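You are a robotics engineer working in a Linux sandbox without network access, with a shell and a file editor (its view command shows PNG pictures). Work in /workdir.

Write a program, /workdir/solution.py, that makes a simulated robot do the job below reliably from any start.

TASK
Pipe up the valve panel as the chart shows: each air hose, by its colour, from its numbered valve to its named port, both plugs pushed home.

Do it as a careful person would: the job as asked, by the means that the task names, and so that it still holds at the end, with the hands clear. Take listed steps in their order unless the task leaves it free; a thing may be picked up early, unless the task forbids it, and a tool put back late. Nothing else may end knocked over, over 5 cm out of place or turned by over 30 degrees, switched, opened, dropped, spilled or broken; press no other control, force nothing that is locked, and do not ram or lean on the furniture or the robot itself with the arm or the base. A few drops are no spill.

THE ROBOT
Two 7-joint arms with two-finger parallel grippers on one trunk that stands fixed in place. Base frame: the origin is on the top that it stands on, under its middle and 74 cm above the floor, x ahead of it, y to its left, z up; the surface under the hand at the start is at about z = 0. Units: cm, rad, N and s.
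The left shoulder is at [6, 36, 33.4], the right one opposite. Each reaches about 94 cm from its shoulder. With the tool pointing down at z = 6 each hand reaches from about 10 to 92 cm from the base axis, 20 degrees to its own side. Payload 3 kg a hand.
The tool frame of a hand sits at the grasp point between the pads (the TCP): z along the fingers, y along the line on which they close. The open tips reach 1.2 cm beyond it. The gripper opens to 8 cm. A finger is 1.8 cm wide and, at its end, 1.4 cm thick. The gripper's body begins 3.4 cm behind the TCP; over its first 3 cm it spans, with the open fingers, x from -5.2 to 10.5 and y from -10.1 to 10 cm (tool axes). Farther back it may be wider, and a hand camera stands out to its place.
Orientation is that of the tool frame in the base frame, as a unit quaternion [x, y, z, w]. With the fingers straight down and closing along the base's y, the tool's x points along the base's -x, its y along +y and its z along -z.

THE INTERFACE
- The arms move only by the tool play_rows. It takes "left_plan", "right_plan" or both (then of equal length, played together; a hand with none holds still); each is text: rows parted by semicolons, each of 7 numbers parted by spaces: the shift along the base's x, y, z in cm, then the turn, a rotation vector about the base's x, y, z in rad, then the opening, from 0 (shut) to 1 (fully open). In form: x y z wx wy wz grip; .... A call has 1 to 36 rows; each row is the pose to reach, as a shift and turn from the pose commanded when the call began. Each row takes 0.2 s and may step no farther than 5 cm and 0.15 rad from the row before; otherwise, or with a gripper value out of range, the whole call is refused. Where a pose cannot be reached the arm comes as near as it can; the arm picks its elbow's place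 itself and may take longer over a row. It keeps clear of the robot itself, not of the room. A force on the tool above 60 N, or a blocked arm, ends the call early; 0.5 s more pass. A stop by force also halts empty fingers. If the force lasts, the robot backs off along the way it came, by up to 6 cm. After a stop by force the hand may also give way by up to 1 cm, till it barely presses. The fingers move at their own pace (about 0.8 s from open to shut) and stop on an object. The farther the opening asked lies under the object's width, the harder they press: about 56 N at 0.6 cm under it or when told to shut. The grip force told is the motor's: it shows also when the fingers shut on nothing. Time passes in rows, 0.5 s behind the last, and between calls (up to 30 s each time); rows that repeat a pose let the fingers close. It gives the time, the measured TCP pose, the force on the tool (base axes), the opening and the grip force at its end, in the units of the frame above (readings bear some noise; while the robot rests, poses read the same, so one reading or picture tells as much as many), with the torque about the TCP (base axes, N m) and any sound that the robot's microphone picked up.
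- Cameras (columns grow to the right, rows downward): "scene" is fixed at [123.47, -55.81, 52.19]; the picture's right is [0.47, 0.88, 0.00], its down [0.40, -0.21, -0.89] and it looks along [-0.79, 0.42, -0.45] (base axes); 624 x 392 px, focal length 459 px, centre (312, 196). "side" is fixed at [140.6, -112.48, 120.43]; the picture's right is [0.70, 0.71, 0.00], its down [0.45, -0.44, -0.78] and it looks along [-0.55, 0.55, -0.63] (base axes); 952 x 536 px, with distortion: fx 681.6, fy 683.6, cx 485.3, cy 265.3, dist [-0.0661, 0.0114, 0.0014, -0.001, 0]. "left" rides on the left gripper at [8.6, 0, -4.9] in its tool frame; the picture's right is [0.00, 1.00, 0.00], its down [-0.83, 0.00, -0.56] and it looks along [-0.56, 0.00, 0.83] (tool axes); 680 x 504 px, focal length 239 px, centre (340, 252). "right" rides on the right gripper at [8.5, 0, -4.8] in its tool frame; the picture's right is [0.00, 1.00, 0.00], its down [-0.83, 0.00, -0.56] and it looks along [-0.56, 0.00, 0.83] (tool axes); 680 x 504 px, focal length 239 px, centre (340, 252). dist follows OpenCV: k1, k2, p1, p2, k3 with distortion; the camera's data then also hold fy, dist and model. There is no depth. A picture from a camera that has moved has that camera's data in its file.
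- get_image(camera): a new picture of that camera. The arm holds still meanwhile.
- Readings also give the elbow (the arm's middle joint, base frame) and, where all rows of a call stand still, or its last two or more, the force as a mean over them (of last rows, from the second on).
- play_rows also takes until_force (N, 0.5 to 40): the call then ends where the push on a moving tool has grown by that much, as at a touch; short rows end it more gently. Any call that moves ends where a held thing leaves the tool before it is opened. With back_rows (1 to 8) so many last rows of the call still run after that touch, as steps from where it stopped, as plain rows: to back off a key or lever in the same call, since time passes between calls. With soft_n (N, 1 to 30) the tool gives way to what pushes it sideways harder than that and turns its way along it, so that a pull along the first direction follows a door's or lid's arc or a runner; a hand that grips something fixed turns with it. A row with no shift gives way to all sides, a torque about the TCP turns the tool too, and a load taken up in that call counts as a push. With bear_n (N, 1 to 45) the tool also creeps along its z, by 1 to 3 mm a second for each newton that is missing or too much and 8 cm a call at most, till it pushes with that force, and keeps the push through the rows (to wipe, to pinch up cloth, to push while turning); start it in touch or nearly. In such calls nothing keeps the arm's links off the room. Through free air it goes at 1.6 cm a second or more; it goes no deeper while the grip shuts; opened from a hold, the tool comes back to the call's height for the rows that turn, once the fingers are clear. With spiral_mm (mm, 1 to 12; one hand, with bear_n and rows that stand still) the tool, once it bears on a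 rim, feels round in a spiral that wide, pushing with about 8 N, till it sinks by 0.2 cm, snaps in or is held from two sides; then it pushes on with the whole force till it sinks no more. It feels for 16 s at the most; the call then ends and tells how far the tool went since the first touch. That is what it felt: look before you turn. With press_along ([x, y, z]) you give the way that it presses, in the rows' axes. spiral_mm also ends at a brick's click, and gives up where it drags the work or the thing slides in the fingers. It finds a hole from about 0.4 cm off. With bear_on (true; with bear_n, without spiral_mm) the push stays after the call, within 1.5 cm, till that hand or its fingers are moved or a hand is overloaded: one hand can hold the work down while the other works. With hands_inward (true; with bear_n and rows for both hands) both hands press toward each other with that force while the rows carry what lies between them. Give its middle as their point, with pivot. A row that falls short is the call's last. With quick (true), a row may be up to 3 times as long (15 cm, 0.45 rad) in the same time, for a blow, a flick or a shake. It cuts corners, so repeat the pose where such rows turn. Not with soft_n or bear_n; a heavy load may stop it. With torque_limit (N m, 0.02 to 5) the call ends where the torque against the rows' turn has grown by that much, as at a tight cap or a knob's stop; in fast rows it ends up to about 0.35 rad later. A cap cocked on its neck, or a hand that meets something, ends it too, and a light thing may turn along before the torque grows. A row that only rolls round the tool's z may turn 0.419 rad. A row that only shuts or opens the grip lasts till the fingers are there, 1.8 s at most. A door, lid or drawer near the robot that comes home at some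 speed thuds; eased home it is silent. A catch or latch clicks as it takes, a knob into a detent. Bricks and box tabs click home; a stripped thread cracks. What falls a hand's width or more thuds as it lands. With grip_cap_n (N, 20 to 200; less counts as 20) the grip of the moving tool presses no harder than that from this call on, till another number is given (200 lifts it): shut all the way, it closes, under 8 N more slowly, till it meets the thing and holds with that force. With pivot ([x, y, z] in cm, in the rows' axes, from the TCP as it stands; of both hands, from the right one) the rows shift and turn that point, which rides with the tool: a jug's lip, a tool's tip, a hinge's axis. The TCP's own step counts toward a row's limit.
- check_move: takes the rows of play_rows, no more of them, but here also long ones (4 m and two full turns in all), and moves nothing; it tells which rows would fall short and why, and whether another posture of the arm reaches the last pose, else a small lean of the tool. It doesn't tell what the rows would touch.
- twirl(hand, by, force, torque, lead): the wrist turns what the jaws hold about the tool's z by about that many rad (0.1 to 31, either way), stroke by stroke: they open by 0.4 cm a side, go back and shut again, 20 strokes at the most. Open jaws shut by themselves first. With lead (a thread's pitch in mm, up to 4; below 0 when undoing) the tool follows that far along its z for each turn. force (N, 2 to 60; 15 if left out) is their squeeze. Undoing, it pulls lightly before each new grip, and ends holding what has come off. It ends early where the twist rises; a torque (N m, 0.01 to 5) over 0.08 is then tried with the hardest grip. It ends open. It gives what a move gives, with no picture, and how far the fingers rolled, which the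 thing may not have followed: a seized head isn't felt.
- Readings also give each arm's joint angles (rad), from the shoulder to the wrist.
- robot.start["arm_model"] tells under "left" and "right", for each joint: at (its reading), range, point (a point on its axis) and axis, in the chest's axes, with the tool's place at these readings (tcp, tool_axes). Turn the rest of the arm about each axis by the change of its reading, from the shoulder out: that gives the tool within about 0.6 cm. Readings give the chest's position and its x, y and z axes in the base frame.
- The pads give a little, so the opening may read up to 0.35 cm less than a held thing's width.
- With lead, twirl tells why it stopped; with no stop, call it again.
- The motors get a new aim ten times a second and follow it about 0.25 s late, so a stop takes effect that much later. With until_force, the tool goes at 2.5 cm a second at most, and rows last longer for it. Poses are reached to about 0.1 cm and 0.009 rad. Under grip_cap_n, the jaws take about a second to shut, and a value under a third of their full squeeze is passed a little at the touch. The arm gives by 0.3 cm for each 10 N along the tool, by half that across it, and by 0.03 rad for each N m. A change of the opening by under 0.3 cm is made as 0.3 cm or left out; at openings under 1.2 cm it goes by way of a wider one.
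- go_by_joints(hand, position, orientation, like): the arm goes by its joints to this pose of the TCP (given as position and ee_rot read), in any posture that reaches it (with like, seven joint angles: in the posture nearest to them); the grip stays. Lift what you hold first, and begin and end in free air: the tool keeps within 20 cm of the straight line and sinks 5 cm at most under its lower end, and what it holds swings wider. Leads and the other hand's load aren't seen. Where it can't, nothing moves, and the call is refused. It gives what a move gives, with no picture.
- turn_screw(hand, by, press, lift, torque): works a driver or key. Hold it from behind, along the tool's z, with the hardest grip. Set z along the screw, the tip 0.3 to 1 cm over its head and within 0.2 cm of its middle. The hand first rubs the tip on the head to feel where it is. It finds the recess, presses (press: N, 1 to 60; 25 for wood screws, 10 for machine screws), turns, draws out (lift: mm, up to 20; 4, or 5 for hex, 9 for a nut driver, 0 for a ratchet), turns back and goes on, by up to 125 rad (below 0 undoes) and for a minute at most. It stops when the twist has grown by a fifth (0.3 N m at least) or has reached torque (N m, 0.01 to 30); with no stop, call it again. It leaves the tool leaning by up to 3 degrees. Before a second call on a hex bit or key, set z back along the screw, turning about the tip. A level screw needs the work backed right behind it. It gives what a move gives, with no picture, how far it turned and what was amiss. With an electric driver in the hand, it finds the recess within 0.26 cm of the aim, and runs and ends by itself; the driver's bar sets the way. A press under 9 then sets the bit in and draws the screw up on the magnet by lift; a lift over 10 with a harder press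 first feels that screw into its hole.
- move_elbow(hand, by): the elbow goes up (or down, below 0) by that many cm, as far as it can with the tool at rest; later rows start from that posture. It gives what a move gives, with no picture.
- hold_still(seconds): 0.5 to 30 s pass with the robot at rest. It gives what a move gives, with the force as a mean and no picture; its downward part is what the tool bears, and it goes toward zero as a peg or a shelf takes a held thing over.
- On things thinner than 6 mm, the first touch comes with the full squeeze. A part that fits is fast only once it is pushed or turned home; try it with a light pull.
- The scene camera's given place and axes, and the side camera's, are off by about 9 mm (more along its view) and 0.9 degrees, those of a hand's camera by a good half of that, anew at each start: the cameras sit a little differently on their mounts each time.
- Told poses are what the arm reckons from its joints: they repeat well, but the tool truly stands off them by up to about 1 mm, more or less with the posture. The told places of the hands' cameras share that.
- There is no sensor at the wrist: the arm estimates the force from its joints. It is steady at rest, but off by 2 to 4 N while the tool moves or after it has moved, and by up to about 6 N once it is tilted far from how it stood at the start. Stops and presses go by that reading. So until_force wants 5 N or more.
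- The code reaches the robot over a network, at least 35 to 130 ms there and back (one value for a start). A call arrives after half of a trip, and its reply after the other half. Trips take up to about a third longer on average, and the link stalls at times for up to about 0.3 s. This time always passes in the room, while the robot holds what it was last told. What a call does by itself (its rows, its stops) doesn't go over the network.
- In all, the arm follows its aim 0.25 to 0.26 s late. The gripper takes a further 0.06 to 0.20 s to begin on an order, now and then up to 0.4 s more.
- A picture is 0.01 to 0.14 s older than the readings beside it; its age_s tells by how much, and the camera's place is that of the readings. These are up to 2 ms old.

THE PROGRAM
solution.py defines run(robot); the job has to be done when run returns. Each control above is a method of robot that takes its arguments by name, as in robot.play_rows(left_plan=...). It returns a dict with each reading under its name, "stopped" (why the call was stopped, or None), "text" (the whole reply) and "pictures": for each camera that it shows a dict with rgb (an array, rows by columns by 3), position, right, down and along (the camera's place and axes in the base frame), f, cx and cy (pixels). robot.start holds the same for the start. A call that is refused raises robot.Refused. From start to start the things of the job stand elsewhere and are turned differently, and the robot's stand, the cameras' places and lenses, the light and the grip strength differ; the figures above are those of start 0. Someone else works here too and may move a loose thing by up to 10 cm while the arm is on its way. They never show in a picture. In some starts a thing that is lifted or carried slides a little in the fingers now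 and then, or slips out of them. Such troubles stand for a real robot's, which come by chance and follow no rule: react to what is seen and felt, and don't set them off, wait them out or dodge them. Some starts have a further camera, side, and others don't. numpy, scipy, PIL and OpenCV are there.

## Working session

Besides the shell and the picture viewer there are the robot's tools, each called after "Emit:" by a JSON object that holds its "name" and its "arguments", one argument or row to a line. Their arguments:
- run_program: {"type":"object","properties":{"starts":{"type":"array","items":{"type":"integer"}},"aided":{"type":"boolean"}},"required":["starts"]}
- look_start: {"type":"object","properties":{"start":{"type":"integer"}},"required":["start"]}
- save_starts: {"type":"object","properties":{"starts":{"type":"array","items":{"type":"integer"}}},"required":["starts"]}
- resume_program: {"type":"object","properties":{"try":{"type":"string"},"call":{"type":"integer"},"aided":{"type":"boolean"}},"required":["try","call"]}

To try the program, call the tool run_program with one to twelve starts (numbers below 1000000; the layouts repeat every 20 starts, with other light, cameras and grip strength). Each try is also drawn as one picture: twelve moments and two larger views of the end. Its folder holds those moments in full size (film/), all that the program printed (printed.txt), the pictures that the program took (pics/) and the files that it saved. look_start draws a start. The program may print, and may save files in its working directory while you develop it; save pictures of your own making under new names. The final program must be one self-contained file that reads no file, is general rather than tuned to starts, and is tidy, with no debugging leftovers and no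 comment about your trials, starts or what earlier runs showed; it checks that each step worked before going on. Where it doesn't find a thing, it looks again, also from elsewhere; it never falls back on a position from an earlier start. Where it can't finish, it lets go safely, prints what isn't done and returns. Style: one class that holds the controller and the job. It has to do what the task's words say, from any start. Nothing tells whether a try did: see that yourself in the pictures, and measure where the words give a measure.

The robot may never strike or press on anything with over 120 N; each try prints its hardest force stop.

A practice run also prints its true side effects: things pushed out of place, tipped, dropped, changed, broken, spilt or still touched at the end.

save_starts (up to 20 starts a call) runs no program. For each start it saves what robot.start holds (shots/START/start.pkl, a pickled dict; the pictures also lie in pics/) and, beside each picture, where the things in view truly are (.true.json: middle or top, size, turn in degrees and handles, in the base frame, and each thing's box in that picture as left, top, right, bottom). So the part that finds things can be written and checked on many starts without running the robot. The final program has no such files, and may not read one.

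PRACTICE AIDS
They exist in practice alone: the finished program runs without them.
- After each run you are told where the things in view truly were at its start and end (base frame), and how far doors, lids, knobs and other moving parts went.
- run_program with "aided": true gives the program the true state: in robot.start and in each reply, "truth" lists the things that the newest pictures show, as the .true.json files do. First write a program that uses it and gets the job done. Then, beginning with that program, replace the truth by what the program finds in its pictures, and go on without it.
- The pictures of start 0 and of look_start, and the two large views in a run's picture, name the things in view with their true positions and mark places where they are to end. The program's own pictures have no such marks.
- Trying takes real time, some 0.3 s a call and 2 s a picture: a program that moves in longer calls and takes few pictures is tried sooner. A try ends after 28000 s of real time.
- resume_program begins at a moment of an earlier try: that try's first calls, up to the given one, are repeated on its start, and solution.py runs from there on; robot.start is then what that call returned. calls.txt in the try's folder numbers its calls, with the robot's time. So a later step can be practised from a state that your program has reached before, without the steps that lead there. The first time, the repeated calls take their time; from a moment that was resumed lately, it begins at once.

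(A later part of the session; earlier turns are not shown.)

```bash
cd /workdir && sed -n 481,940p solution.py
```

```text
        return np.transpose([misfits(values + n) - misfits(values - n) for n in nudges]) / 0.06

    spots = patch(place, heading, span(-2.4, 1.8, 0.6), span(-1, 1, 0.5)).reshape(-1, 3)
    start = min((np.r_[spot[:2], heading + swing] for spot in spots for swing in (-0.3, 0, 0.3)),
                key=lambda values: (misfits(values) ** 2).sum())
    fit = least_squares(misfits, start, slopes, max_nfev=15)
    return Bag(colour=colour, place=np.r_[fit.x[:2], table.corner[2]], heading=fit.x[2],
               pitch=0.0, doubt=2 * fit.cost, eye=table.eye)


def in_depth(plug, again):
    """A plug with its height and pitch, from two sightings that both took it to lie flat."""
    ray = plug.place - plug.eye
    first, second = (np.cross(p.place - p.eye, level(p.heading)) for p in (plug, again))
    place = plug.eye + ray * (second @ (again.eye - plug.eye)) / (second @ ray)
    axis = unit(np.cross(first, second))
    axis *= np.sign(axis @ level(plug.heading))
    lift, pitch = place[2] - plug.place[2], 0.8 * np.arcsin(axis[2]) + 0.03
    if again.doubt > 0.3 or not -1.2 < lift < 4 or abs(pitch) > 0.5 or lift < 0.2 and abs(pitch) < 0.08:
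        return plug
    return Bag(**{**vars(plug), "place": place if lift > 0 else plug.place, "heading": bearing(axis),
                  "pitch": pitch})


# ---------------------------------------------------------------- the chart


def chart_plane(panel):
    """The points of the chart, which leans behind the panel."""
    down = -0.5 * panel.inward - 0.866 * UP
    return lattice(on_table(panel, 30, -12), panel.along, down, span(-28, 28, 0.1),
                   span(-27, -1, 0.1))


def label_plane(panel, socket):
    """The points of the label over a port."""
    return lattice(socket, panel.along, -UP, span(-2.05, 2.05, 0.05), span(-3.8, -1.5, 0.05))


def word_shape(ink):
    """A word's picture cut to its ink and brought to one size, as a unit vector."""
    ink = ramp(ink, np.percentile(ink, 25), np.percentile(ink, 99) + 1e-3)
    left, top, width, height = cv2.boundingRect(np.uint8(ink > 0.45))
    word = cv2.resize(ink[top:top + max(height, 1), left:left + max(width, 1)], (64, 16))
    word = cv2.GaussianBlur(word, (0, 0), 1.0) - cv2.GaussianBlur(word, (0, 0), 6.0)
    return unit(word.ravel() + 1e-9)


def read_chart(chart_view, label_view, panel):
    """For each colour the numbers of its valve's and its port's socket; None if unsure."""
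    sheet = sample(chart_view.rgb, project(chart_view, chart_plane(panel)))
    sheet = np.float32(sheet / np.percentile(sheet, 75, axis=(0, 1)))
    (hue, chroma), grey = hue_and_chroma(sheet), sheet.mean(-1)
    shares = name_hues(hue, split_red_from_orange(hue[chroma > 0.3]))
    masks = {colour: share * chroma > 0.22 for colour, share in shares.items()}
    barred = sum(mask.sum(0) > 3 for mask in masks.values()) >= 4
    barred = barred & (grey[:, [min(4 - barred[::-1].argmax(), -1)]] > 0.6)
    masks["black"] = (grey < 0.45) & (chroma < 0.12)
    middles, spreads = {}, []
    for colour, mask in masks.items():
        mask = cv2.morphologyEx(np.uint8(mask & barred), cv2.MORPH_OPEN, disc(4))
        spots = np.argwhere(mask)[:, ::-1]
        if len(spots) < 600:
            return None
        ends = [spots[abs(spots[:, 0] - x) < 15].mean(0) for x in np.percentile(spots[:, 0], [1, 99])]
        middles[colour] = np.mean(ends, axis=0)
        spreads.append(ends[1] - ends[0])
    bar, colours = np.median(spreads, axis=0), sorted(middles, key=lambda c: middles[c][1])
    places = np.array([middles[colour] for colour in colours])
    gaps = np.diff(places[:, 1])
    rows = np.r_[0, np.cumsum(np.round(gaps / np.median(gaps)))].astype(int)
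    if rows[-1] >= ROWS or len(set(rows)) < len(rows):
        return None
    down, first = np.polyfit(rows, places, 1)
    labels = np.array([word_shape(sample(label_view.rgb, project(
        label_view, label_plane(panel, socket))).mean(-1)) for socket in panel.sockets[ROWS:]])
    best, chart = 0.45, None
    for white in set(range(rows[-1] - ROWS + 1, ROWS)) - set(rows):
        order = sorted(zip([*rows, white], [*colours, "white"]))
        words = np.array([word_shape(-sample(grey, lattice(
            first + row * down, bar, down, span(0.565, 1.08, 0.004), span(-0.5, 0.5, 0.04))))
            for row, _ in order])
        likeness = words @ labels.T
        valves, ports = linear_sum_assignment(-likeness)
        if likeness[valves, ports].min() > best:
            best = likeness[valves, ports].min()
            chart = {order[valve][1]: (valve, ROWS + port) for valve, port in zip(valves, ports)}
    return chart


# ---------------------------------------------------------------- the arms


def make_arm(model, chest):
    """An arm's joints and links in the base frame."""
    axes = unit(model["axis"])
    cross = np.array([np.cross(np.eye(3), axis) for axis in axes])
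    points = np.vstack([model["point"], model["tcp"]]) + chest
    low, high = np.array(model["range"]).T
    return Bag(at=np.array(model["at"]), low=low, high=high, axes=axes, cross=cross,
               shoulder=points[0], links=np.diff(points, axis=0),
               tool=Rotation.from_matrix(np.transpose(model["tool_axes"])).as_matrix())


def chain(arm, postures):
    """Joint points (the TCP last), joint axes and tool axes for a stack of postures."""
    change = (np.atleast_2d(postures) - arm.at)[..., None, None]
    turns = np.eye(3) + np.sin(change) * arm.cross + (1 - np.cos(change)) * (arm.cross @ arm.cross)
    points, axes = np.empty((len(change), 8, 3)), np.empty((len(change), 7, 3))
    points[:, 0], total = arm.shoulder, np.eye(3)
    for joint in range(7):
        total = total @ turns[:, joint]
        axes[:, joint] = total @ arm.axes[joint]
        points[:, joint + 1] = points[:, joint] + total @ arm.links[joint]
    return points, axes, total @ arm.tool


def reach(arm, postures, place, tool, steps):
    """Moves postures to a tool pose by the least joint motion; also tells which got there."""
    for step in range(steps + 1):
        points, axes, now = chain(arm, postures)
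        error = np.hstack([(place - points[:, 7]) / 100, turn_between(now, tool)])
        if step == steps:
            return postures, np.abs(error).max(1) < 1e-3
        jacobian = np.concatenate([np.cross(axes, points[:, 7:] - points[:, :7]) / 100, axes], 2)
        normal = jacobian.transpose(0, 2, 1) @ jacobian + 1e-4 * np.eye(6)
        move = (jacobian @ np.linalg.solve(normal, error[..., None]))[..., 0]
        move /= np.maximum(1, np.abs(move).max(1, keepdims=True) / 0.5)
        postures = np.clip(postures + move, arm.low, arm.high)


def joint_room(arm, postures):
    """How far postures stay from the joints' ends, a stretched elbow and a folded wrist."""
    ends = np.minimum(postures - arm.low, arm.high - postures).min(-1)
    return np.minimum(ends, np.minimum(postures[..., 3] - 0.62, 2.3 - postures[..., 5]))


def postures_for(arm, place, tool):
    """A spread of postures that all give this tool pose."""
    seeds = np.random.default_rng(0).uniform([-1.6, -0.6, -1.4, 1.2, -2.6, -0.3, -3.4],
                                             [1.9, 1.1, 1.4, 2.8, 2.6, 1.4, 1.9], (64, 7))
    found, there = reach(arm, seeds, place, tool, 18)
    found = found[there & (joint_room(arm, found) > JOINT_ROOM)]
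    return found[np.unique(np.round(found / 0.25), axis=0, return_index=True)[1]]


def between(poses, shift=4.0, angle=0.14):
    """Poses in even steps along straight legs, without the first."""
    steps = []
    for (start, first), (end, last) in zip(poses, poses[1:]):
        vector = turn_between(first, last)
        count = int(max(np.linalg.norm(end - start) / shift, np.linalg.norm(vector) / angle)) + 1
        steps += [(start + (end - start) * part, turn(vector * part) @ first)
                  for part in np.arange(1, count + 1) / count]
    return steps


def hand_shape():
    """Balls (x, y, z, radius in tool axes) round the gripper's body, its box and its camera."""
    balls = [(x, y, z, 0.5) for y in span(-9.75, 9.75, 1.95) for side in (-1, 1)
             for x, z in ((1.8 * side, -3.95), (2.2 * side, -9.8))]
    balls += [(x, y, z, 0.2) for y in (-1.5, 1.5)
              for x, z in ((-3.2, -4.9), (-4.1, -4.9), (-5.0, -4.9), (-5.0, -8.2))]
    balls += [(9.2, 0, -6.5, 1.9), (6.3, 0, -7.6, 1.4), (4.0, 0, -8.6, 1.4)]
    return np.array(balls)


HAND_BALLS = hand_shape()
LINK_RADII = np.array([7, 7, 7, 6.5, 6.5, 6.5, 6.5, 6.3, 6, 5, 4.2, 5.2, 5.5, 5.2, 5, 4.6, 3, 3])


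def arm_shape(arm, postures):
    """Middles of the balls round the links and round the hand, and the TCP."""
    points, axes, tool = chain(arm, postures)
    shoulder, upper, elbow, wrist, tcp = (points[:, k] for k in (0, 2, 3, 4, 7))
    back = axes[:, 4] * np.sign(((elbow - wrist) * axes[:, 4]).sum(1, keepdims=True))
    side, down = -np.sign(arm.shoulder[1]) * axes[:, 5], tool[..., 2]
    links = [shoulder + 6 * axes[:, 1], shoulder - 6 * axes[:, 1],
             0.65 * shoulder + 0.35 * upper, 0.4 * shoulder + 0.6 * upper,
             0.2 * shoulder + 0.5 * upper + 0.3 * elbow,
             elbow + 5.5 * axes[:, 3], elbow - 5.5 * axes[:, 3],
             wrist + 31 * back, wrist + 23 * back, wrist + 16 * back + 5 * side,
             wrist + 8 * back + 8.5 * side, wrist + 8 * side, wrist,
             tcp - 20.7 * down, tcp - 24 * down, tcp - 14 * down,
             tcp + tool @ np.array([-4.2, 4.2, -12.5]), tcp + tool @ np.array([-4.2, -4.2, -12.5])]
    return np.stack(links, 1), tcp[:, None] + HAND_BALLS[:, :3] @ tool.transpose(0, 2, 1), tcp


def box_distance(points, middle, axes, half):
    beyond = np.abs((points - middle) @ axes) - half
    return np.linalg.norm(np.maximum(beyond, 0), axis=-1) + np.minimum(beyond.max(-1), 0)


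def rod_distance(points, start, end, radius):
    line = np.subtract(end, start)
    part = np.clip((points - start) @ line / (line @ line), 0, 1)
    return np.linalg.norm(points - start - part[..., None] * line, axis=-1) - radius


def balls_distance(points, middles, radii):
    squares = (points ** 2).sum(-1)[..., None] + (middles ** 2).sum(-1)[..., None, :] \
        - 2 * points @ np.swapaxes(middles, -1, -2)
    return (np.sqrt(np.maximum(squares, 0)) - radii).min(-1)


def room_distance(panel, points):
    """Distance to the panel, the chart behind it, the robot's post and its arms' bases."""
    along, depth, height = np.moveaxis((points - on_table(panel, 0, 0)) @ panel.axes, -1, 0)
    chart = np.maximum(abs(along - 30) - 31, 0.866 * abs(depth - 26.3) + 0.5 * (height - 30))
    valves = box_distance(points, on_table(panel, 3 * panel.pitch, -4.2), panel.axes,
                          [3.6 * panel.pitch, 4.2, VALVE_TOP])
    ports = box_distance(points, on_table(panel, panel.length - 3 * panel.pitch, -2.7), panel.axes,
                         [3.6 * panel.pitch, 2.7, PORT_TOP])
    mirrored = np.stack([points[..., 0], abs(points[..., 1]), points[..., 2]], -1)
    seated = (panel.sockets[sorted(panel.seated)] - panel.origin) @ panel.along
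    aside = abs(along[..., None] - seated).min(-1, initial=99)
    plugs = np.linalg.norm([aside, np.minimum(depth + 2.4, 0), height - SOCKET_HEIGHT], axis=0) - 0.8
    return np.min([chart, valves, ports, plugs,
                   box_distance(points, [0, 0, 0], np.eye(3), [7, 6, 12]),
                   rod_distance(points, [-1, 0, 10], [-13, 0, 70], 3),
                   box_distance(mirrored, [1.8, 36, 0], np.eye(3), [11.4, 9.5, 14]),
                   rod_distance(mirrored, [6, 36, 0], [6, 36, 26], 7.5)], axis=0)


def hand_gap(panel, place, tool):
    """The gap between the hand alone and the room or the table."""
    balls = place + HAND_BALLS[:, :3] @ tool.T
    return (np.minimum(room_distance(panel, balls), balls[:, 2] - panel.table)
            - HAND_BALLS[:, 3]).min()


def fingers_gap(panel, place, tool, opening):
    """The gap between the open fingers and the room."""
    corners = list(product((-1, 1), (-opening / 2 - FINGER, opening / 2 + FINGER), (1.2, -3.4)))
    return room_distance(panel, place + corners @ tool.T).min()


def fingers_drop(tool):
    """How far the fingers' lowest corner lies under the TCP."""
    return 0.9 * abs(tool[2, 0]) - 1.2 * tool[2, 2]


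def standing(panel, place, tool):
    """The pose over a place in which the fingers just clear the table."""
    return above(panel, place, fingers_drop(tool) + 0.1), tool


def raised(pose, height):
    return pose[0] + height * UP, pose[1]


def hovering(pose):
    """The pose from which the hand's camera has a close look at where it is to grip."""
    place, tool = pose
    return place + 9 * UP - 7 * max(tool[2, 0], 0) * level(bearing(tool[:, 0])), tool


def cheapest(plans):
    return min(filter(None, plans), key=lambda plan: plan.cost, default=None)


def plug_route(panel, plug, socket, grip, pick=None):
    """The poses that take a plug from where it lies into a socket."""
    lean, camera_ahead, roll = grip
    lean += np.clip(plug.pitch, -0.3, 0.15)
    axis = np.cos(plug.pitch) * level(plug.heading) + np.sin(plug.pitch) * UP
    if pick is None:
        place = plug.place - GRIP_BACK * axis
        tool = tool_axes(plug.heading, lean, camera_ahead)
        pick = raised(standing(panel, place, tool), max(place[2] - panel.table - PLUG_RADIUS, 0))
    tool = turn(roll * panel.inward) @ tool_axes(panel.heading, lean - plug.pitch, camera_ahead)
    tip = (plug.place + PLUG_TIP * axis - pick[0]) @ pick[1] * [1, 0, 1]
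    mouth = panel.sockets[socket] - tool @ tip
    carry = [raised(pick, 2), (pick[0] + 8 * UP - 2 * level(plug.heading), pick[1]),
             (mouth - 4 * panel.inward + 5 * UP, tool),
             (mouth - 1.3 * panel.inward + 3 * UP, tool), (mouth - 1.2 * panel.inward, tool)]
    seat = (mouth + STEM * panel.inward, tool)
    leave = (seat[0] + 9 * UP - 2 * panel.inward, tool)
    return Bag(pick=pick, carry=carry, mouth=(mouth, tool),
               poses=[hovering(pick), raised(pick, 2), pick, *carry, seat, leave])


def shift_route(hold, option):
    """The poses that take a hose from a hold to where it is laid down."""
    pick = hold.pose
    lay_down = (np.r_[(hold.place + option.step)[:2], pick[0][2]],
                turn((option.swing - hold.skew) * UP) @ pick[1])
    carry = [raised(pick, 2), raised(pick, 5), raised(lay_down, 6)]
    return Bag(pick=pick, carry=carry, lay_down=lay_down,
               poses=[hovering(pick), raised(pick, 2), pick, *carry, lay_down, raised(lay_down, 11)])

# ---------------------------------------------------------------- the job


class PanelPiper:
    """Drives the robot and pipes up the panel."""

    def __init__(self, robot):
        self.robot, self.reply = robot, robot.start
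        self.arms = {hand: make_arm(robot.start["arm_model"][hand], robot.start["chest position"])
                     for hand in HANDS}
        self.opening = dict.fromkeys(HANDS, OPEN)
        self.mounts = dict.fromkeys(HANDS, np.zeros(6))
        self.frame = make_view(robot.start["pictures"]["left"], "left")
        self.socket_views, self.hands = [], []
        self.panel = self.chart = self.table = None
        self.ends, self.misses, self.setbacks = [], [], np.zeros(2 * ROWS)
        self.random = np.random.default_rng(0)

    # ------------------------------------------------------------ readings and motion

    def pose(self, hand):
        return (np.array(self.reply[f"{hand}_position"]),
                Rotation.from_quat(self.reply[f"{hand}_ee_rot"]).as_matrix())

    def posture(self, hand):
        return np.array(self.reply[f"{hand}_joint angles"])

    def force(self, hand):
        return np.array(self.reply[f"{hand}_contact_force"])

    def width(self, hand):
        return self.reply[f"{hand}_grip_width"]

    def play(self, hand, steps, **options):
        """Plays rows of shifts and turns at the hand's present opening."""
        plan = "; ".join(" ".join(f"{value:.4f}" for value in [*step, self.opening[hand] / OPEN])
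                         for step in steps)
        self.reply = self.robot.play_rows(**{f"{hand}_plan": plan}, **options)

    def move(self, hand, poses, shift=3.0, **options):
        """Takes the tool along straight legs; tells whether it got there without a stop."""
        steps = between([self.pose(hand), *poses], shift)
        while steps:
            (place, tool), rows, steps = self.pose(hand), steps[:36], steps[36:]
            self.play(hand, [np.r_[aim - place, turn_between(tool, axes)] for aim, axes in rows], **options)
            (place, tool), (aim, axes) = self.pose(hand), rows[-1]
            shortfall = np.linalg.norm(np.r_[aim - place, 10 * turn_between(tool, axes)])
            if self.reply["stopped"] or shortfall > 1.5:
                return False
        return True

    def clearance(self, hand, postures, beside=None, floor=0.0):
        """The least gap of each posture to the room, the table, the other arm and itself."""
        other = self.arms[OTHER[hand]]
        links, balls, tcp = arm_shape(self.arms[hand], postures)
        their_links, their_balls, _ = arm_shape(other, PARKED if beside is None else beside)
        middles = np.concatenate([links[:, 4:], balls], 1)
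        radii = np.r_[LINK_RADII[4:] + 1, HAND_BALLS[:, 3]]
        if floor:
            middles, radii = np.concatenate([middles, tcp[:, None]], 1), np.r_[radii, 4]
        gaps = np.min([room_distance(self.panel, middles),
                       middles[..., 2] - self.panel.table - floor,
                       rod_distance(middles, other.shoulder * [1, 1, 0], other.shoulder, 12),
                       balls_distance(middles, their_links, LINK_RADII + 2),
                       balls_distance(middles, their_balls[:, ::6], 7)], axis=0) - radii
        own = balls_distance(middles[:, 7:], links[:, :5], LINK_RADII[:5] + 1) - radii[7:]
        return np.minimum(gaps.min(1), own.min(1))

    def travel(self, hand, goal):
        """Takes an empty hand through free air to a posture; tells whether it got there."""
        arm, start, beside = self.arms[hand], self.posture(hand), self.posture(OTHER[hand])
        ends = np.minimum(self.clearance(hand, [start, goal], beside, 4.0), 3.0) - 0.3
        parts = np.linspace(0, 1, 41)
        wanted = np.interp(parts, [0, 0.08, 0.3, 0.7, 0.92, 1], np.repeat([ends[0], 2.7, ends[1]], 2))
        for spread in np.linspace(0, 1.1, 400):
            via = (start + goal) / 2 + spread * (self.random.normal(size=7) * 0.7 + RAISE)
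            via = np.clip(via, arm.low + 0.2, arm.high - 0.2)
            path = np.vstack([np.linspace(start, via, 21), np.linspace(via, goal, 21)[1:]])
            if joint_room(arm, via) > 0 and (self.clearance(hand, path, beside, 4.0) > wanted).all():
                break
        else:
            return False
        last = 0
        for k in range(1, len(path)):
            if k == 40 or k == 20 and spread or abs(path[k + 1] - path[last])[:6].max() > 0.9:
                if abs(self.posture(hand) - path[last]).max() > 0.6 \
                        or not self.swing(hand, path[last + 1:k + 1]):
                    return False
                last = k
        return True

    def swing(self, hand, path):
        """Follows postures by the joints as far as the robot agrees to, and the rest by rows."""
        points, _, tools = chain(self.arms[hand], path)
        poses, done = list(zip(points[:, 7], tools)), 0
        for k in range(len(path) - 1, 0, -3):
            with suppress(self.robot.Refused):
                self.reply = self.robot.go_by_joints(
                    hand=hand, position=points[k, 7].tolist(), like=path[k].tolist(),
                    orientation=Rotation.from_matrix(tools[k]).as_quat().tolist())
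                done = k + 1
                break
        return not (done and self.reply["stopped"]) and self.move(hand, poses[done:])

    def go(self, hand, goal):
        """Parks the other arm and travels; tells whether that worked."""
        self.hands.sort(key=lambda name: name != hand)
        for arm, posture, near in ((OTHER[hand], PARKED, 0.3), (hand, goal, 0.03)):
            if abs(self.posture(arm) - posture).max() > near \
                    and not any(self.travel(arm, posture) for _ in range(3)):
                return False
        return True

    def plan(self, hand, poses, starts=None):
        """The best posture from which the tool can follow these poses, and its cost; or None."""
        arm = self.arms[hand]
        room, gap, effort = (JOINT_ROOM, 0.1, 3) if starts is None else (0.01, -0.3, 6)
        if min(hand_gap(self.panel, *pose) for pose in poses) < 0.1:
            return None
        postures = starts = postures_for(arm, *poses[0]) if starts is None else starts
        rooms = np.full(len(starts), 0.5)
        for place, tool in between(poses, 5.0, 0.25):
            if len(starts):
                postures, there = reach(arm, postures, place, tool, effort)
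                rooms = np.minimum(rooms, joint_room(arm, postures))
                keep = there & (rooms > room) & (self.clearance(hand, postures) > gap)
                starts, postures, rooms = starts[keep], postures[keep], rooms[keep]
        if not len(starts):
            return None
        costs = (0.15 * np.linalg.norm(starts - self.posture(hand), axis=1) + 0.25 / rooms
                 + 0.5 * (hand != self.hands[0]))
        return Bag(hand=hand, posture=starts[costs.argmin()], cost=costs.min())

    def can_follow(self, hand, poses):
        """Whether the arm can follow these poses from the posture that it is in."""
        return self.plan(hand, [self.pose(hand), *poses], self.posture(hand)[None]) is not None

    def set_fingers(self, hand, opening):
        """Opens or shuts the fingers and gives the width that they reach."""
        self.opening[hand] = opening
        self.play(hand, np.zeros((4, 6)))
        return self.width(hand)

    def touch_down(self, hand, pose):
        """Lowers the fingers to a pose or till they touch; gives their height over the table."""
        if not self.move(hand, [raised(pose, 2)], until_force=14):
            return np.inf
        spare = pose[0][2] - fingers_drop(pose[1]) - self.panel.table
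        self.move(hand, [raised(pose, -0.8 if spare < 0.3 else 0)], 0.15, until_force=7)
        place, tool = self.pose(hand)
        height = place[2] - fingers_drop(tool) - self.panel.table
        self.move(hand, [(np.r_[pose[0][:2], place[2] + (0.1 if height < 0.25 else -0.05)], pose[1])])
        return height

    def let_go(self, hand, opening=NARROW):
        """Opens the fingers, draws the hand up and shakes off a hose that came along."""
        if self.opening[hand] == 0:
            self.set_fingers(hand, max(self.width(hand) + 0.9, opening))
        place, tool = self.pose(hand)
        free = (self.draw_up(hand, place + 3 * UP - 1.5 * tool[:, 2])
                and self.draw_up(hand, above(self.panel, place - 6 * tool[:, 2], 14)))
        for height in span(15, 30, 3):
            side = self.snagged_side(hand)
            if free and not side:
                return
            self.slip_aside(hand, side)
            free = self.draw_up(hand, above(self.panel, self.pose(hand)[0], height))

    def draw_up(self, hand, place):
```

```bash
cd /workdir && sed -n 941,1390p solution.py
```

```text
        """Rises to a place and opens wide if there is room; tells whether nothing held it back."""
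        if not self.move(hand, [(place, self.pose(hand)[1])], until_force=14) and self.reply["stopped"]:
            return False
        if self.opening[hand] < OPEN and fingers_gap(self.panel, *self.pose(hand), OPEN) > 0.2:
            self.set_fingers(hand, OPEN)
        return True

    def slip_aside(self, hand, side):
        """Dips, turns and sidesteps the hand, so that a hose slides off the finger on that side."""
        place, tool = self.pose(hand)
        for height in span(4, 24, 0.5):
            step = 5 * side * tool[:, 1] + 7 * level(self.random.uniform(-np.pi, np.pi))
            aim = (above(self.panel, place + step, height), turn(self.random.uniform(-0.8, 0.8) * UP) @ tool)
            gap = min(fingers_gap(self.panel, *pose, self.width(hand))
                      for pose in between([(place, tool), aim]))
            if gap > 1 and self.can_follow(hand, [aim]):
                self.move(hand, [aim], until_force=14)
                return

    def snagged_side(self, hand):
        """The side (along the tool's y) of an open finger whose black pad a hose covers, or 0."""
        if self.width(hand) < OPEN - 0.1:
            return 0
        pads = find_pads([view for view in self.socket_views if view.camera == hand])
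        colours = self.snap(hand).rgb[pads]
        columns = np.nonzero(pads)[1][(colours.max(1) > 130) | (np.ptp(colours, axis=1) > 45)]
        return np.sign(columns.mean() - self.frame.centre[0]) if len(columns) > 60 else 0

    # ------------------------------------------------------------ looking

    def snap(self, hand):
        return make_view(self.robot.get_image(camera=hand)["pictures"][hand], hand)

    def vantage(self, hand, eye, tool):
        """The nearest free posture that puts the hand's camera at eye; or None."""
        postures = postures_for(self.arms[hand], eye - tool @ CAMERA_PLACE, tool)
        if len(postures):
            postures = postures[self.clearance(hand, postures, floor=4.0) > 1.5]
        return min(postures, key=lambda p: np.linalg.norm(p - self.posture(hand)), default=None)

    def view_from(self, eye, tool):
        """The view that a hand's camera would have from eye."""
        return Bag(**{**vars(self.frame), "place": eye, "axes": tool @ CAMERA_AXES})

    def look_at(self, points, eye):
        """A view from eye that takes in these points, by whichever hand gets there; or None."""
        tools = [tool_axes(self.panel.heading + swing, lean) for lean in (0.36, 0, -0.4, 0.7)
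                 for swing in (0, 0.3, -0.3, np.pi, np.pi + 0.3, np.pi - 0.3)]
        tools = [tool for tool in tools
                 if in_frame(self.frame, project(self.view_from(eye, tool), points), 12).all()]
        for hand in list(self.hands):
            postures = [self.vantage(hand, eye, tool) for tool in tools]
            nearest = min((p for p in postures if p is not None), default=None,
                          key=lambda p: np.linalg.norm(p - self.posture(hand)))
            if nearest is not None and self.go(hand, nearest):
                return remount(self.snap(hand), self.mounts[hand])
        return None

    def find_panel(self):
        """Finds the panel roughly from high above, then measures its sockets from near by."""
        for x, y in SEARCH_SPOTS:
            for hand in HANDS:
                place, tool = self.pose(hand)
                self.move(hand, [(np.r_[place[:2], 52], tool)], 4.0)
            spots = {"left": np.array([x, y, 56.0]), "right": np.array([x, -y, 56.0])}
            for hand in sorted(HANDS, key=lambda h: self.pose(h)[0][1] / spots[h][1]):
                self.move(hand, [(spots[hand], tool_axes(np.pi, 0.33))], 4.0)
            self.panel, self.socket_views = guess_panel([self.snap(hand) for hand in HANDS]), []
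            if self.panel:
                for hand in HANDS:
                    self.calibrate(hand)
            if self.hands:
                return
        raise RuntimeError("the panel was not found")

    def calibrate(self, hand):
        """Views the sockets from all round, to fix the panel and this hand's camera."""
        stands = []
        for along, swing, lean in product((10, 22, 38, 50), np.arange(8) * np.pi / 4, (0.0, 0.65)):
            eye = on_table(self.panel, along, 15, 23)
            tool = tool_axes(self.panel.heading + swing, lean)
            count = len(sockets_in_view(self.view_from(eye, tool), self.panel))
            if count >= 5:
                stands.append(Bag(eye=eye, tool=tool, worth=count, novelty=9.0))
        seen = 0
        while stands and seen < 6:
            stand = stands.pop(np.argmax([s.worth * s.novelty for s in stands]))
            posture = self.vantage(hand, stand.eye, stand.tool)
            if posture is None or not self.go(hand, posture):
                continue
            seen += self.sight_sockets(self.snap(hand), first=not seen)
            for s in stands:
                s.novelty = min(s.novelty, np.linalg.norm(turn_between(s.tool, stand.tool))
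                                + np.linalg.norm(s.eye - stand.eye) / 40)
        if seen >= 3:
            self.hands.insert(0, hand)

    def sight_sockets(self, view, first):
        """Refits panel and cameras with the sockets in this view; tells whether there were any."""
        def sighting(view, slip=0.0):
            panel = make_panel(self.panel.fit + np.r_[slip * PITCH * self.panel.along, 0, 0, 0])
            return view, *find_rings(remount(view, self.mounts[view.camera]), panel, 1.7, 3.0)

        newest = max((sighting(view, slip) for slip in ((0, -0.5, 0.5, -1, 1) if first else (0,))),
                     key=lambda found: len(found[1]))
        if len(newest[1]) < 3:
            return False
        sightings = [found for found in map(sighting, self.socket_views) if found[1]]
        self.panel, self.mounts = adjust(self.panel, self.mounts, [*sightings, newest])
        self.socket_views.append(view)
        return True

    def study_chart(self):
        """Reads the chart and the ports' labels."""
        labels = np.array([label_plane(self.panel, socket) for socket in self.panel.sockets[ROWS:]])
        for along, out, up in ((0, 0, 0), (-8, 3, 4), (8, 2, 2), (-16, 6, 9), (0, 10, 14)):
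            sheet = self.look_at(chart_plane(self.panel)[::50, 80:-79:40],
                                 on_table(self.panel, 31 + along, 4 + out, 36 + up))
            ports = self.look_at(labels[:, ::23, ::41],
                                 on_table(self.panel, 44 + along, 15 + out, 22 + up))
            self.chart = sheet and ports and read_chart(sheet, ports, self.panel)
            if self.chart:
                return
        raise RuntimeError("the chart could not be read")

    def survey(self, spot):
        """Looks over the table from a spot and lists the hoses' loose ends."""
        along, out, height = spot
        corners = [on_table(self.panel, along + side * height, out + edge * height)
                   for side in (-1, 1) for edge in (-0.48, 0.45)]
        view = self.look_at(corners, on_table(self.panel, *spot))
        if view is None:
            return []
        self.table = map_table(view, self.panel, on_table(self.panel, 30, 22, 0.6), (130, 64), 0.15)
        return [end for colour in self.chart for end in self.loose_ends(colour)]

    def loose_ends(self, colour):
        """This hose's unplugged ends, each with its socket and the hose's line from it on."""
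        wanted = [socket for socket in self.chart[colour] if socket not in self.panel.seated]
        line = find_hose(self.table, colour) if wanted else []
        if len(line) < 12:
            return []
        anchor = None
        if len(wanted) == 2:
            lines = sorted([line, line[::-1]], key=lambda way: way[0] @ self.panel.along)
        else:
            anchor = self.panel.sockets[sum(self.chart[colour]) - wanted[0]] - 2 * self.panel.inward
            nearest = np.linalg.norm(line - anchor, axis=1).argmin()
            lines = [line if 2 * nearest > len(line) else line[::-1]]
        return [Bag(colour=colour, socket=socket, line=way, anchor=anchor,
                    plug=fit_plug(self.table, colour, way[0], bearing(way[0] - way[3])))
                for socket, way in zip(wanted, lines)]

    def close_look(self, hand, place, height):
        """A fine map of what lies at this height round a place."""
        view = remount(self.snap(hand), self.mounts[hand])
        middle = above(self.panel, place, height)
        return map_table(view, self.panel, middle, (26, 26), 0.08, self.table.palette)

    def locate(self, hand, plug):
        """The plug under the hovering hand, from two looks side by side; None if it isn't there."""
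        self.opening[hand] = NARROW
        table = self.close_look(hand, plug.place, PLUG_RADIUS)
        plug = fit_plug(table, plug.colour, plug.place, plug.heading)
        if plug.doubt > 0.3:
            return None
        place, tool = self.pose(hand)
        for aside in sorted((place + 6 * tool[:, 1], place - 6 * tool[:, 1]),
                            key=lambda spot: -hand_gap(self.panel, spot, tool)):
            if self.can_follow(hand, [(aside, tool)]) and self.move(hand, [(aside, tool)]):
                table = self.close_look(hand, plug.place, PLUG_RADIUS)
                self.move(hand, [(place, tool)])
                again = fit_plug(table, plug.colour, plug.place, plug.heading)
                return in_depth(plug, again)
        return plug

    # ------------------------------------------------------------ plugging in

    def plan_plugging(self, plug, socket):
        """The best arm, grip and posture to take this plug straight to its socket; or None."""
        best = None
        for (rank, grip), hand in product(enumerate(PLUG_GRIPS), self.hands):
            if best and best.cost < 0.5 * rank + 0.8:
                break
            plan = self.plan(hand, plug_route(self.panel, plug, socket, grip).poses)
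            if plan:
                plan.grip, plan.cost = grip, plan.cost + 0.5 * rank
                best = cheapest([best, plan])
        return best

    def plug_in(self, end, plan):
        """Goes to a plug, has a close look and takes it to its socket; tells whether it sits."""
        plug = end.plug
        for _ in range(2):
            plug = plan and self.go(plan.hand, plan.posture) and self.locate(plan.hand, plug)
            if not plug:
                break
            if self.can_follow(plan.hand, plug_route(self.panel, plug, end.socket, plan.grip).poses[1:]):
                seated = self.seat(plan.hand, plug, end.socket, plan.grip)
                self.let_go(plan.hand)
                return seated
            plan = self.plan_plugging(plug, end.socket)
        return False

    def seat(self, hand, plug, socket, grip):
        """Picks up the plug under the hand and pushes it home, or else lays it back."""
        height = self.touch_down(hand, plug_route(self.panel, plug, socket, grip).pick)
        held = height < plug.place[2] - self.panel.table + 0.3 and 1.3 < self.set_fingers(hand, 0) < 1.7
        if not held:
            return False
        plug.place[2] = max(plug.place[2] + height * (height < 0.25), self.panel.table + height + 0.25)
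        route = plug_route(self.panel, plug, socket, grip, self.pose(hand))
        if self.carry(hand, route.carry) and self.insert(hand, *route.mouth):
            self.panel.seated.add(socket)
            return True
        self.take_back(hand, route)
        return False

    def take_back(self, hand, route):
        """Lays what the hand still holds back the way it came."""
        place = self.pose(hand)[0]
        leg = np.argmin([rod_distance(place, start[0], end[0], 0)
                         for start, end in zip(route.carry, route.carry[1:])])
        if self.width(hand) > 0.2 and self.carry(hand, route.carry[leg::-1]):
            self.touch_down(hand, route.pick)

    def carry(self, hand, poses):
        """Carries a hose, feeling for it to go taut; tells whether it arrived in the grip."""
        return self.move(hand, poses, 2.0, until_force=18) and self.width(hand) > 0.2

    def depth(self, hand, mouth):
        """How far the TCP has gone in past its place with the plug at the socket's mouth."""
        return (self.pose(hand)[0] - mouth) @ self.panel.inward

    def insert(self, hand, mouth, tool):
        """Feels the plug into its socket and pushes it home; tells whether it sits."""
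        inward = self.panel.inward
        for lift in (0, -0.45, 0.45):
            if not self.move(hand, [(mouth + lift * UP - 0.6 * inward, tool)], 0.5) or self.width(hand) < 1.2:
                break
            rest = self.force(hand)
            self.play(hand, np.zeros((5, 6)), press_along=inward.tolist(), bear_n=12, spiral_mm=5)
            felt = self.depth(hand, mouth)
            entered, askew = 0.3 < felt < STEM + 0.2, felt >= STEM + 0.2
            if self.snapped() or entered and self.push_home(hand, mouth, rest):
                return True
            if entered and self.depth(hand, mouth) > 0.7:
                return self.push_from_behind(hand, mouth, tool, rest)
            self.move(hand, [(self.pose(hand)[0] - (self.depth(hand, mouth) + 1) * inward, tool)], 0.4)
            if askew:
                break
        return False

    def push_from_behind(self, hand, mouth, tool, rest):
        """Grips the hose behind a plug that is half in and pushes on the plug's back."""
        inward = self.panel.inward
        behind = np.r_[mouth[:2], self.panel.origin[2]] - 1.8 * inward
        self.set_fingers(hand, 2.5)
        self.move(hand, [(mouth + 0.5 * inward, tool), (behind, tool)], 0.6)
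        if self.set_fingers(hand, 0) > 0.2 and self.push_home(hand, mouth - inward, rest):
            return True
        self.move(hand, [(behind - 1.5 * inward, tool)], 0.4)
        return False

    def snapped(self):
        return any(line.startswith("heard") and "snap" in line for line in self.reply["text"].split("\n"))

    def push_home(self, hand, mouth, rest):
        """Pushes and rocks the plug, giving way to side forces, till it snaps in; tells if it did."""
        inward, aside, given = self.panel.inward, np.zeros(3), np.zeros(6)
        parts = np.minimum(np.arange(1, 8) / 4, 1)[:, None]
        for push, pitch, yaw in PUSHES:
            rock = self.panel.axes @ [pitch, 0, yaw] - given[3:]
            step = np.r_[aside + np.cross(inward, rock) * (GRIP_BACK + PLUG_TIP - STEM / 3), rock]
            self.play(hand, parts * step, press_along=inward.tolist(), bear_n=push)
            given += step
            home, force = self.snapped(), self.force(hand) - rest
            if home or self.width(hand) < 0.2 or self.depth(hand, mouth) > STEM:
                break
            aside = 0.03 * (force - (force @ inward) * inward)
        self.play(hand, parts * -given, press_along=inward.tolist(), bear_n=3)
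        return home or self.snapped()

    # ------------------------------------------------------------ laying a plug free

    def missed(self, colour, place):
        """How often it has come to nothing to grip this hose at about this place."""
        return sum(name == colour and np.linalg.norm(place - spot) < 2 for name, spot in self.misses)

    def holds(self, end, back):
        """Ways to take hold of a hose so far behind its plug, the most promising first."""
        place, heading, holds = end.plug.place - 0.4 * level(end.plug.heading), end.plug.heading, []
        if back:
            place, heading = end.line[back], bearing(end.line[back - 2] - end.line[back + 2])
        for skew in (0, 0.4, -0.4) + ((0.8, -0.8, 1.15, -1.15) if back else ()):
            stand = straddle(self.table, end.colour, place, heading + skew)
            for lean, ahead in product((0, 0.35, -0.35, 0.75, -0.75), (True, False)):
                pose = standing(self.panel, stand.place, tool_axes(heading + skew, lean, ahead))
                cost = 0.12 * back + abs(skew) + abs(lean) + stand.cost + 6 * self.missed(end.colour, place)
                if min(hand_gap(self.panel, *pose), fingers_gap(self.panel, *pose, stand.opening)) > 0.6:
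                    holds.append(Bag(back=back, place=place, heading=heading, skew=skew, pose=pose,
                                     opening=stand.opening, cost=cost))
        return sorted(holds, key=lambda hold: hold.cost)

    def awkwardness(self, colour, lines):
        """How badly the plug at the head of each line would lie for being picked up."""
        panel, places, ahead = self.panel, lines[:, 0], unit(lines[:, 0] - lines[:, 3])

        def around(lengthwise, crosswise):
            return np.array([places + a * ahead + b * np.cross(UP, ahead)
                             for a, b in product(lengthwise, crosswise)])

        gaps = room_distance(panel, around([-2], [0, -9, -5, 5, 9]) + 4 * UP)
        along, depth, _ = ((places - panel.origin) @ panel.axes).T
        cramped = np.min([np.linalg.norm((places - arm.shoulder)[:, :2], axis=1)
                          for arm in self.arms.values()], axis=0)
        crowds = [read_map(self.table, self.table.others[colour], around(*spans)).mean(0)
                  for spans in ((span(-3, 1.5, 0.75), span(-2.8, 2.8, 0.4)),
                                (span(-5, 3, 1), span(-4.5, 4.5, 0.5)))]
        return np.maximum([1.0 * (4.5 - gaps.min(0)), 0.7 * (10 - gaps[0]), 0.5 * (29 - cramped),
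                           0.5 * (places[:, 0] - 72), 0.3 * (23 - places[:, 0]),
                           0.5 * (abs(places[:, 1]) - 55), 0.6 * (abs(along - 30) - 41),
                           0.2 * (depth + 12), 16 * crowds[0], 10 * crowds[1]], 0).sum(0)

    def lay_downs(self, end, back):
        """A spread of steps and swings for a hose held so far back, the most promising first."""
        line, held = end.line, max(back, 1)
        far, way, swings = np.array(list(product((4, 7, 10, 14, 19, 25), np.arange(16) * np.pi / 8,
                                                 span(-1.5, 1.5, 0.5)))).T
        ahead = unit(line[held - 1] - line[held + 2])
        steps = np.outer(far * np.cos(way), ahead) + np.outer(far * np.sin(way), np.cross(UP, ahead))
        lines = dragged(line, held, steps, swings)
        pushed = [np.maximum((lines[:, tip] - line[tip]) @ unit(line[tip] - line[near]), 0)
                  for tip, near in ((0, 3), (-1, -4))]
        penned = ramp(room_distance(self.panel, lines[:, ::3]), 8, 4)
        outlying = abs((lines - on_table(self.panel, 30, 0)) @ self.panel.axes[:, :2]) - [48, 31]
        costs = (self.awkwardness(end.colour, lines) + 0.05 * far + 1.2 * abs(swings)
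                 + 2 * ramp(back, 12, 30) * pushed[0] + 0.15 * pushed[1]
                 + 0.6 * np.cumprod(penned, 1).sum(1) + 0.25 * penned.sum(1) + outlying.max((1, 2), initial=0)
                 + self.setbacks[end.socket] * self.random.random(len(far)))
        for other in self.ends:
            if other.colour != end.colour:
                costs += 1.5 * (np.linalg.norm(lines - other.plug.place, axis=-1).min(1) < 2.5)
        if end.anchor is None:
            costs += 0.5 * self.awkwardness(end.colour, lines[:, ::-1])
        else:
            leash = max(min(len(line), HOSE_LENGTH) - back - 9, np.linalg.norm(line[held] - end.anchor))
            costs[np.linalg.norm(lines[:, held] - end.anchor, axis=1) > leash] = np.inf
        options = []
        while len(options) < 12 and np.isfinite(costs.min()):
            best = costs.argmin()
            plugs = [Bag(place=way[0], heading=bearing(way[0] - way[3]), pitch=0.0)
                     for way in (0.8 * lines[best] + 0.2 * line, lines[best])]
            options.append(Bag(step=steps[best], swing=swings[best], cost=costs[best], plugs=plugs))
            costs[np.linalg.norm(steps - steps[best], axis=1) + 6 * abs(swings - swings[best]) < 7] = np.inf
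        return options

    def plan_shift(self, end):
        """An arm, a hold and a step that lay this end's plug ready to be taken; or None."""
        choices, plans = [], []
        for back in (0, 5, 7, 9, 12, 15, 19, 23, 28, 34, 41, 49, 57)[int(end.plug.doubt > 0.5):]:
            if back > len(end.line) - (6 if end.anchor is None else 16):
                break
            reachable = (hold for hold in self.holds(end, back)
                         if any(self.plan(hand, [hovering(hold.pose), hold.pose]) for hand in self.hands))
            holds = list(islice(reachable, 4))
            choices += [(holds, option) for option in self.lay_downs(end, back)] if holds else []
        for holds, option in sorted(choices, key=lambda choice: choice[0][0].cost + choice[1].cost):
            for hold in holds:
                plan = cheapest(self.plan(hand, shift_route(hold, option).poses) for hand in self.hands)
                if plan:
                    plan.hold, plan.option = hold, option
                    ready = all(self.plan_plugging(plug, end.socket) for plug in option.plugs)
                    plan.cost = hold.cost + option.cost + 8 * (not ready)
                    plans.append(plan)
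                    break
            if len(plans) > 20 or plans and cheapest(plans).cost < holds[0].cost + option.cost + 1:
                break
        return cheapest(plans)

    def shift(self, end, plan):
        """Takes a hose by its plug or farther along and lays it elsewhere; tells if it did."""
        hand, hold = plan.hand, plan.hold
        if not self.go(hand, plan.posture):
            return False
        table = self.close_look(hand, hold.place, 0.35 if hold.back else PLUG_RADIUS)
        place = centre_on_hose(table, end.colour, hold.place, hold.heading)
        if place is None:
            return False
        stand = straddle(table, end.colour, place, hold.heading + hold.skew, min(hold.opening + 0.6, OPEN))
        hold.pose = standing(self.panel, stand.place, hold.pose[1])
        route = shift_route(hold, plan.option)
        cramped = fingers_gap(self.panel, *hold.pose, stand.opening) < 0.1
        if cramped or not self.can_follow(hand, route.poses[1:]):
            return False
        self.opening[hand] = stand.opening
        height = self.touch_down(hand, route.pick)
        held = height < 1.3 and 0.2 < self.grope(hand) < (1.6 if hold.back else 2.3)
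        if held and self.carry(hand, route.carry):
            self.touch_down(hand, route.lay_down)
            roomy = fingers_gap(self.panel, *self.pose(hand), OPEN) > 0.5
            self.let_go(hand, OPEN if roomy else 3.5)
            return True
        if held:
            self.take_back(hand, route)
        self.let_go(hand)
        return False

    def grope(self, hand):
        """Shuts the fingers, and again higher up as long as they find nothing; gives their width."""
        opening = self.opening[hand]
        for _ in range(2):
            if self.set_fingers(hand, 0) > 0.2:
                return self.width(hand)
            self.set_fingers(hand, max(opening, NARROW))
            self.move(hand, [raised(self.pose(hand), 1.7)])
        return self.set_fingers(hand, 0)

    # ------------------------------------------------------------ the whole

    def urgency(self, end):
        """Plugs in front of the sockets come first, before finished hoses hang over them."""
        along, depth, _ = (end.plug.place - self.panel.origin) @ self.panel.axes
        distance = max(-depth, 0) + np.clip(2 * (abs(along - 30) - 32), 0, 22)
        stretch = np.linspace(end.line[:-1], end.line[1:], 4, endpoint=False)[:, :22]
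        covered = read_map(self.table, self.table.others[end.colour], stretch) > 0.7
        return (distance + 14 * (end.anchor is not None and distance > 14) + min(covered.sum(), 8)
                + 4 * hemmed_in(self.table, end.plug) + 15 * (end.plug.doubt > 0.35)
                + 4 * self.setbacks[end.socket])

    def work_on(self, end):
        """Plugs an end in or lays it ready for that; tells whether there was a way to try."""
        setbacks = self.setbacks[end.socket]
        recognised = end.plug.doubt < 0.45 + 0.3 * min(setbacks, 1)
        direct = recognised and self.plan_plugging(end.plug, end.socket)
        detour = (not direct or self.missed(end.colour, end.plug.place)) and self.plan_shift(end)
        if detour and detour.cost > 20 + 12 * setbacks:
            detour = None
        if detour:
            done, place = self.shift(end, detour), detour.hold.place
        else:
            done, place = direct and self.plug_in(end, direct), end.plug.place
        self.setbacks[end.socket] += 0.25 if done else 1
        if not done and (direct or detour):
            self.misses.append((end.colour, place))
        return bool(direct or detour)

    def inspect(self):
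        """Looks along the sockets and takes those that show empty off the seated ones."""
        for sockets in np.split(np.arange(2 * ROWS), 2):
```

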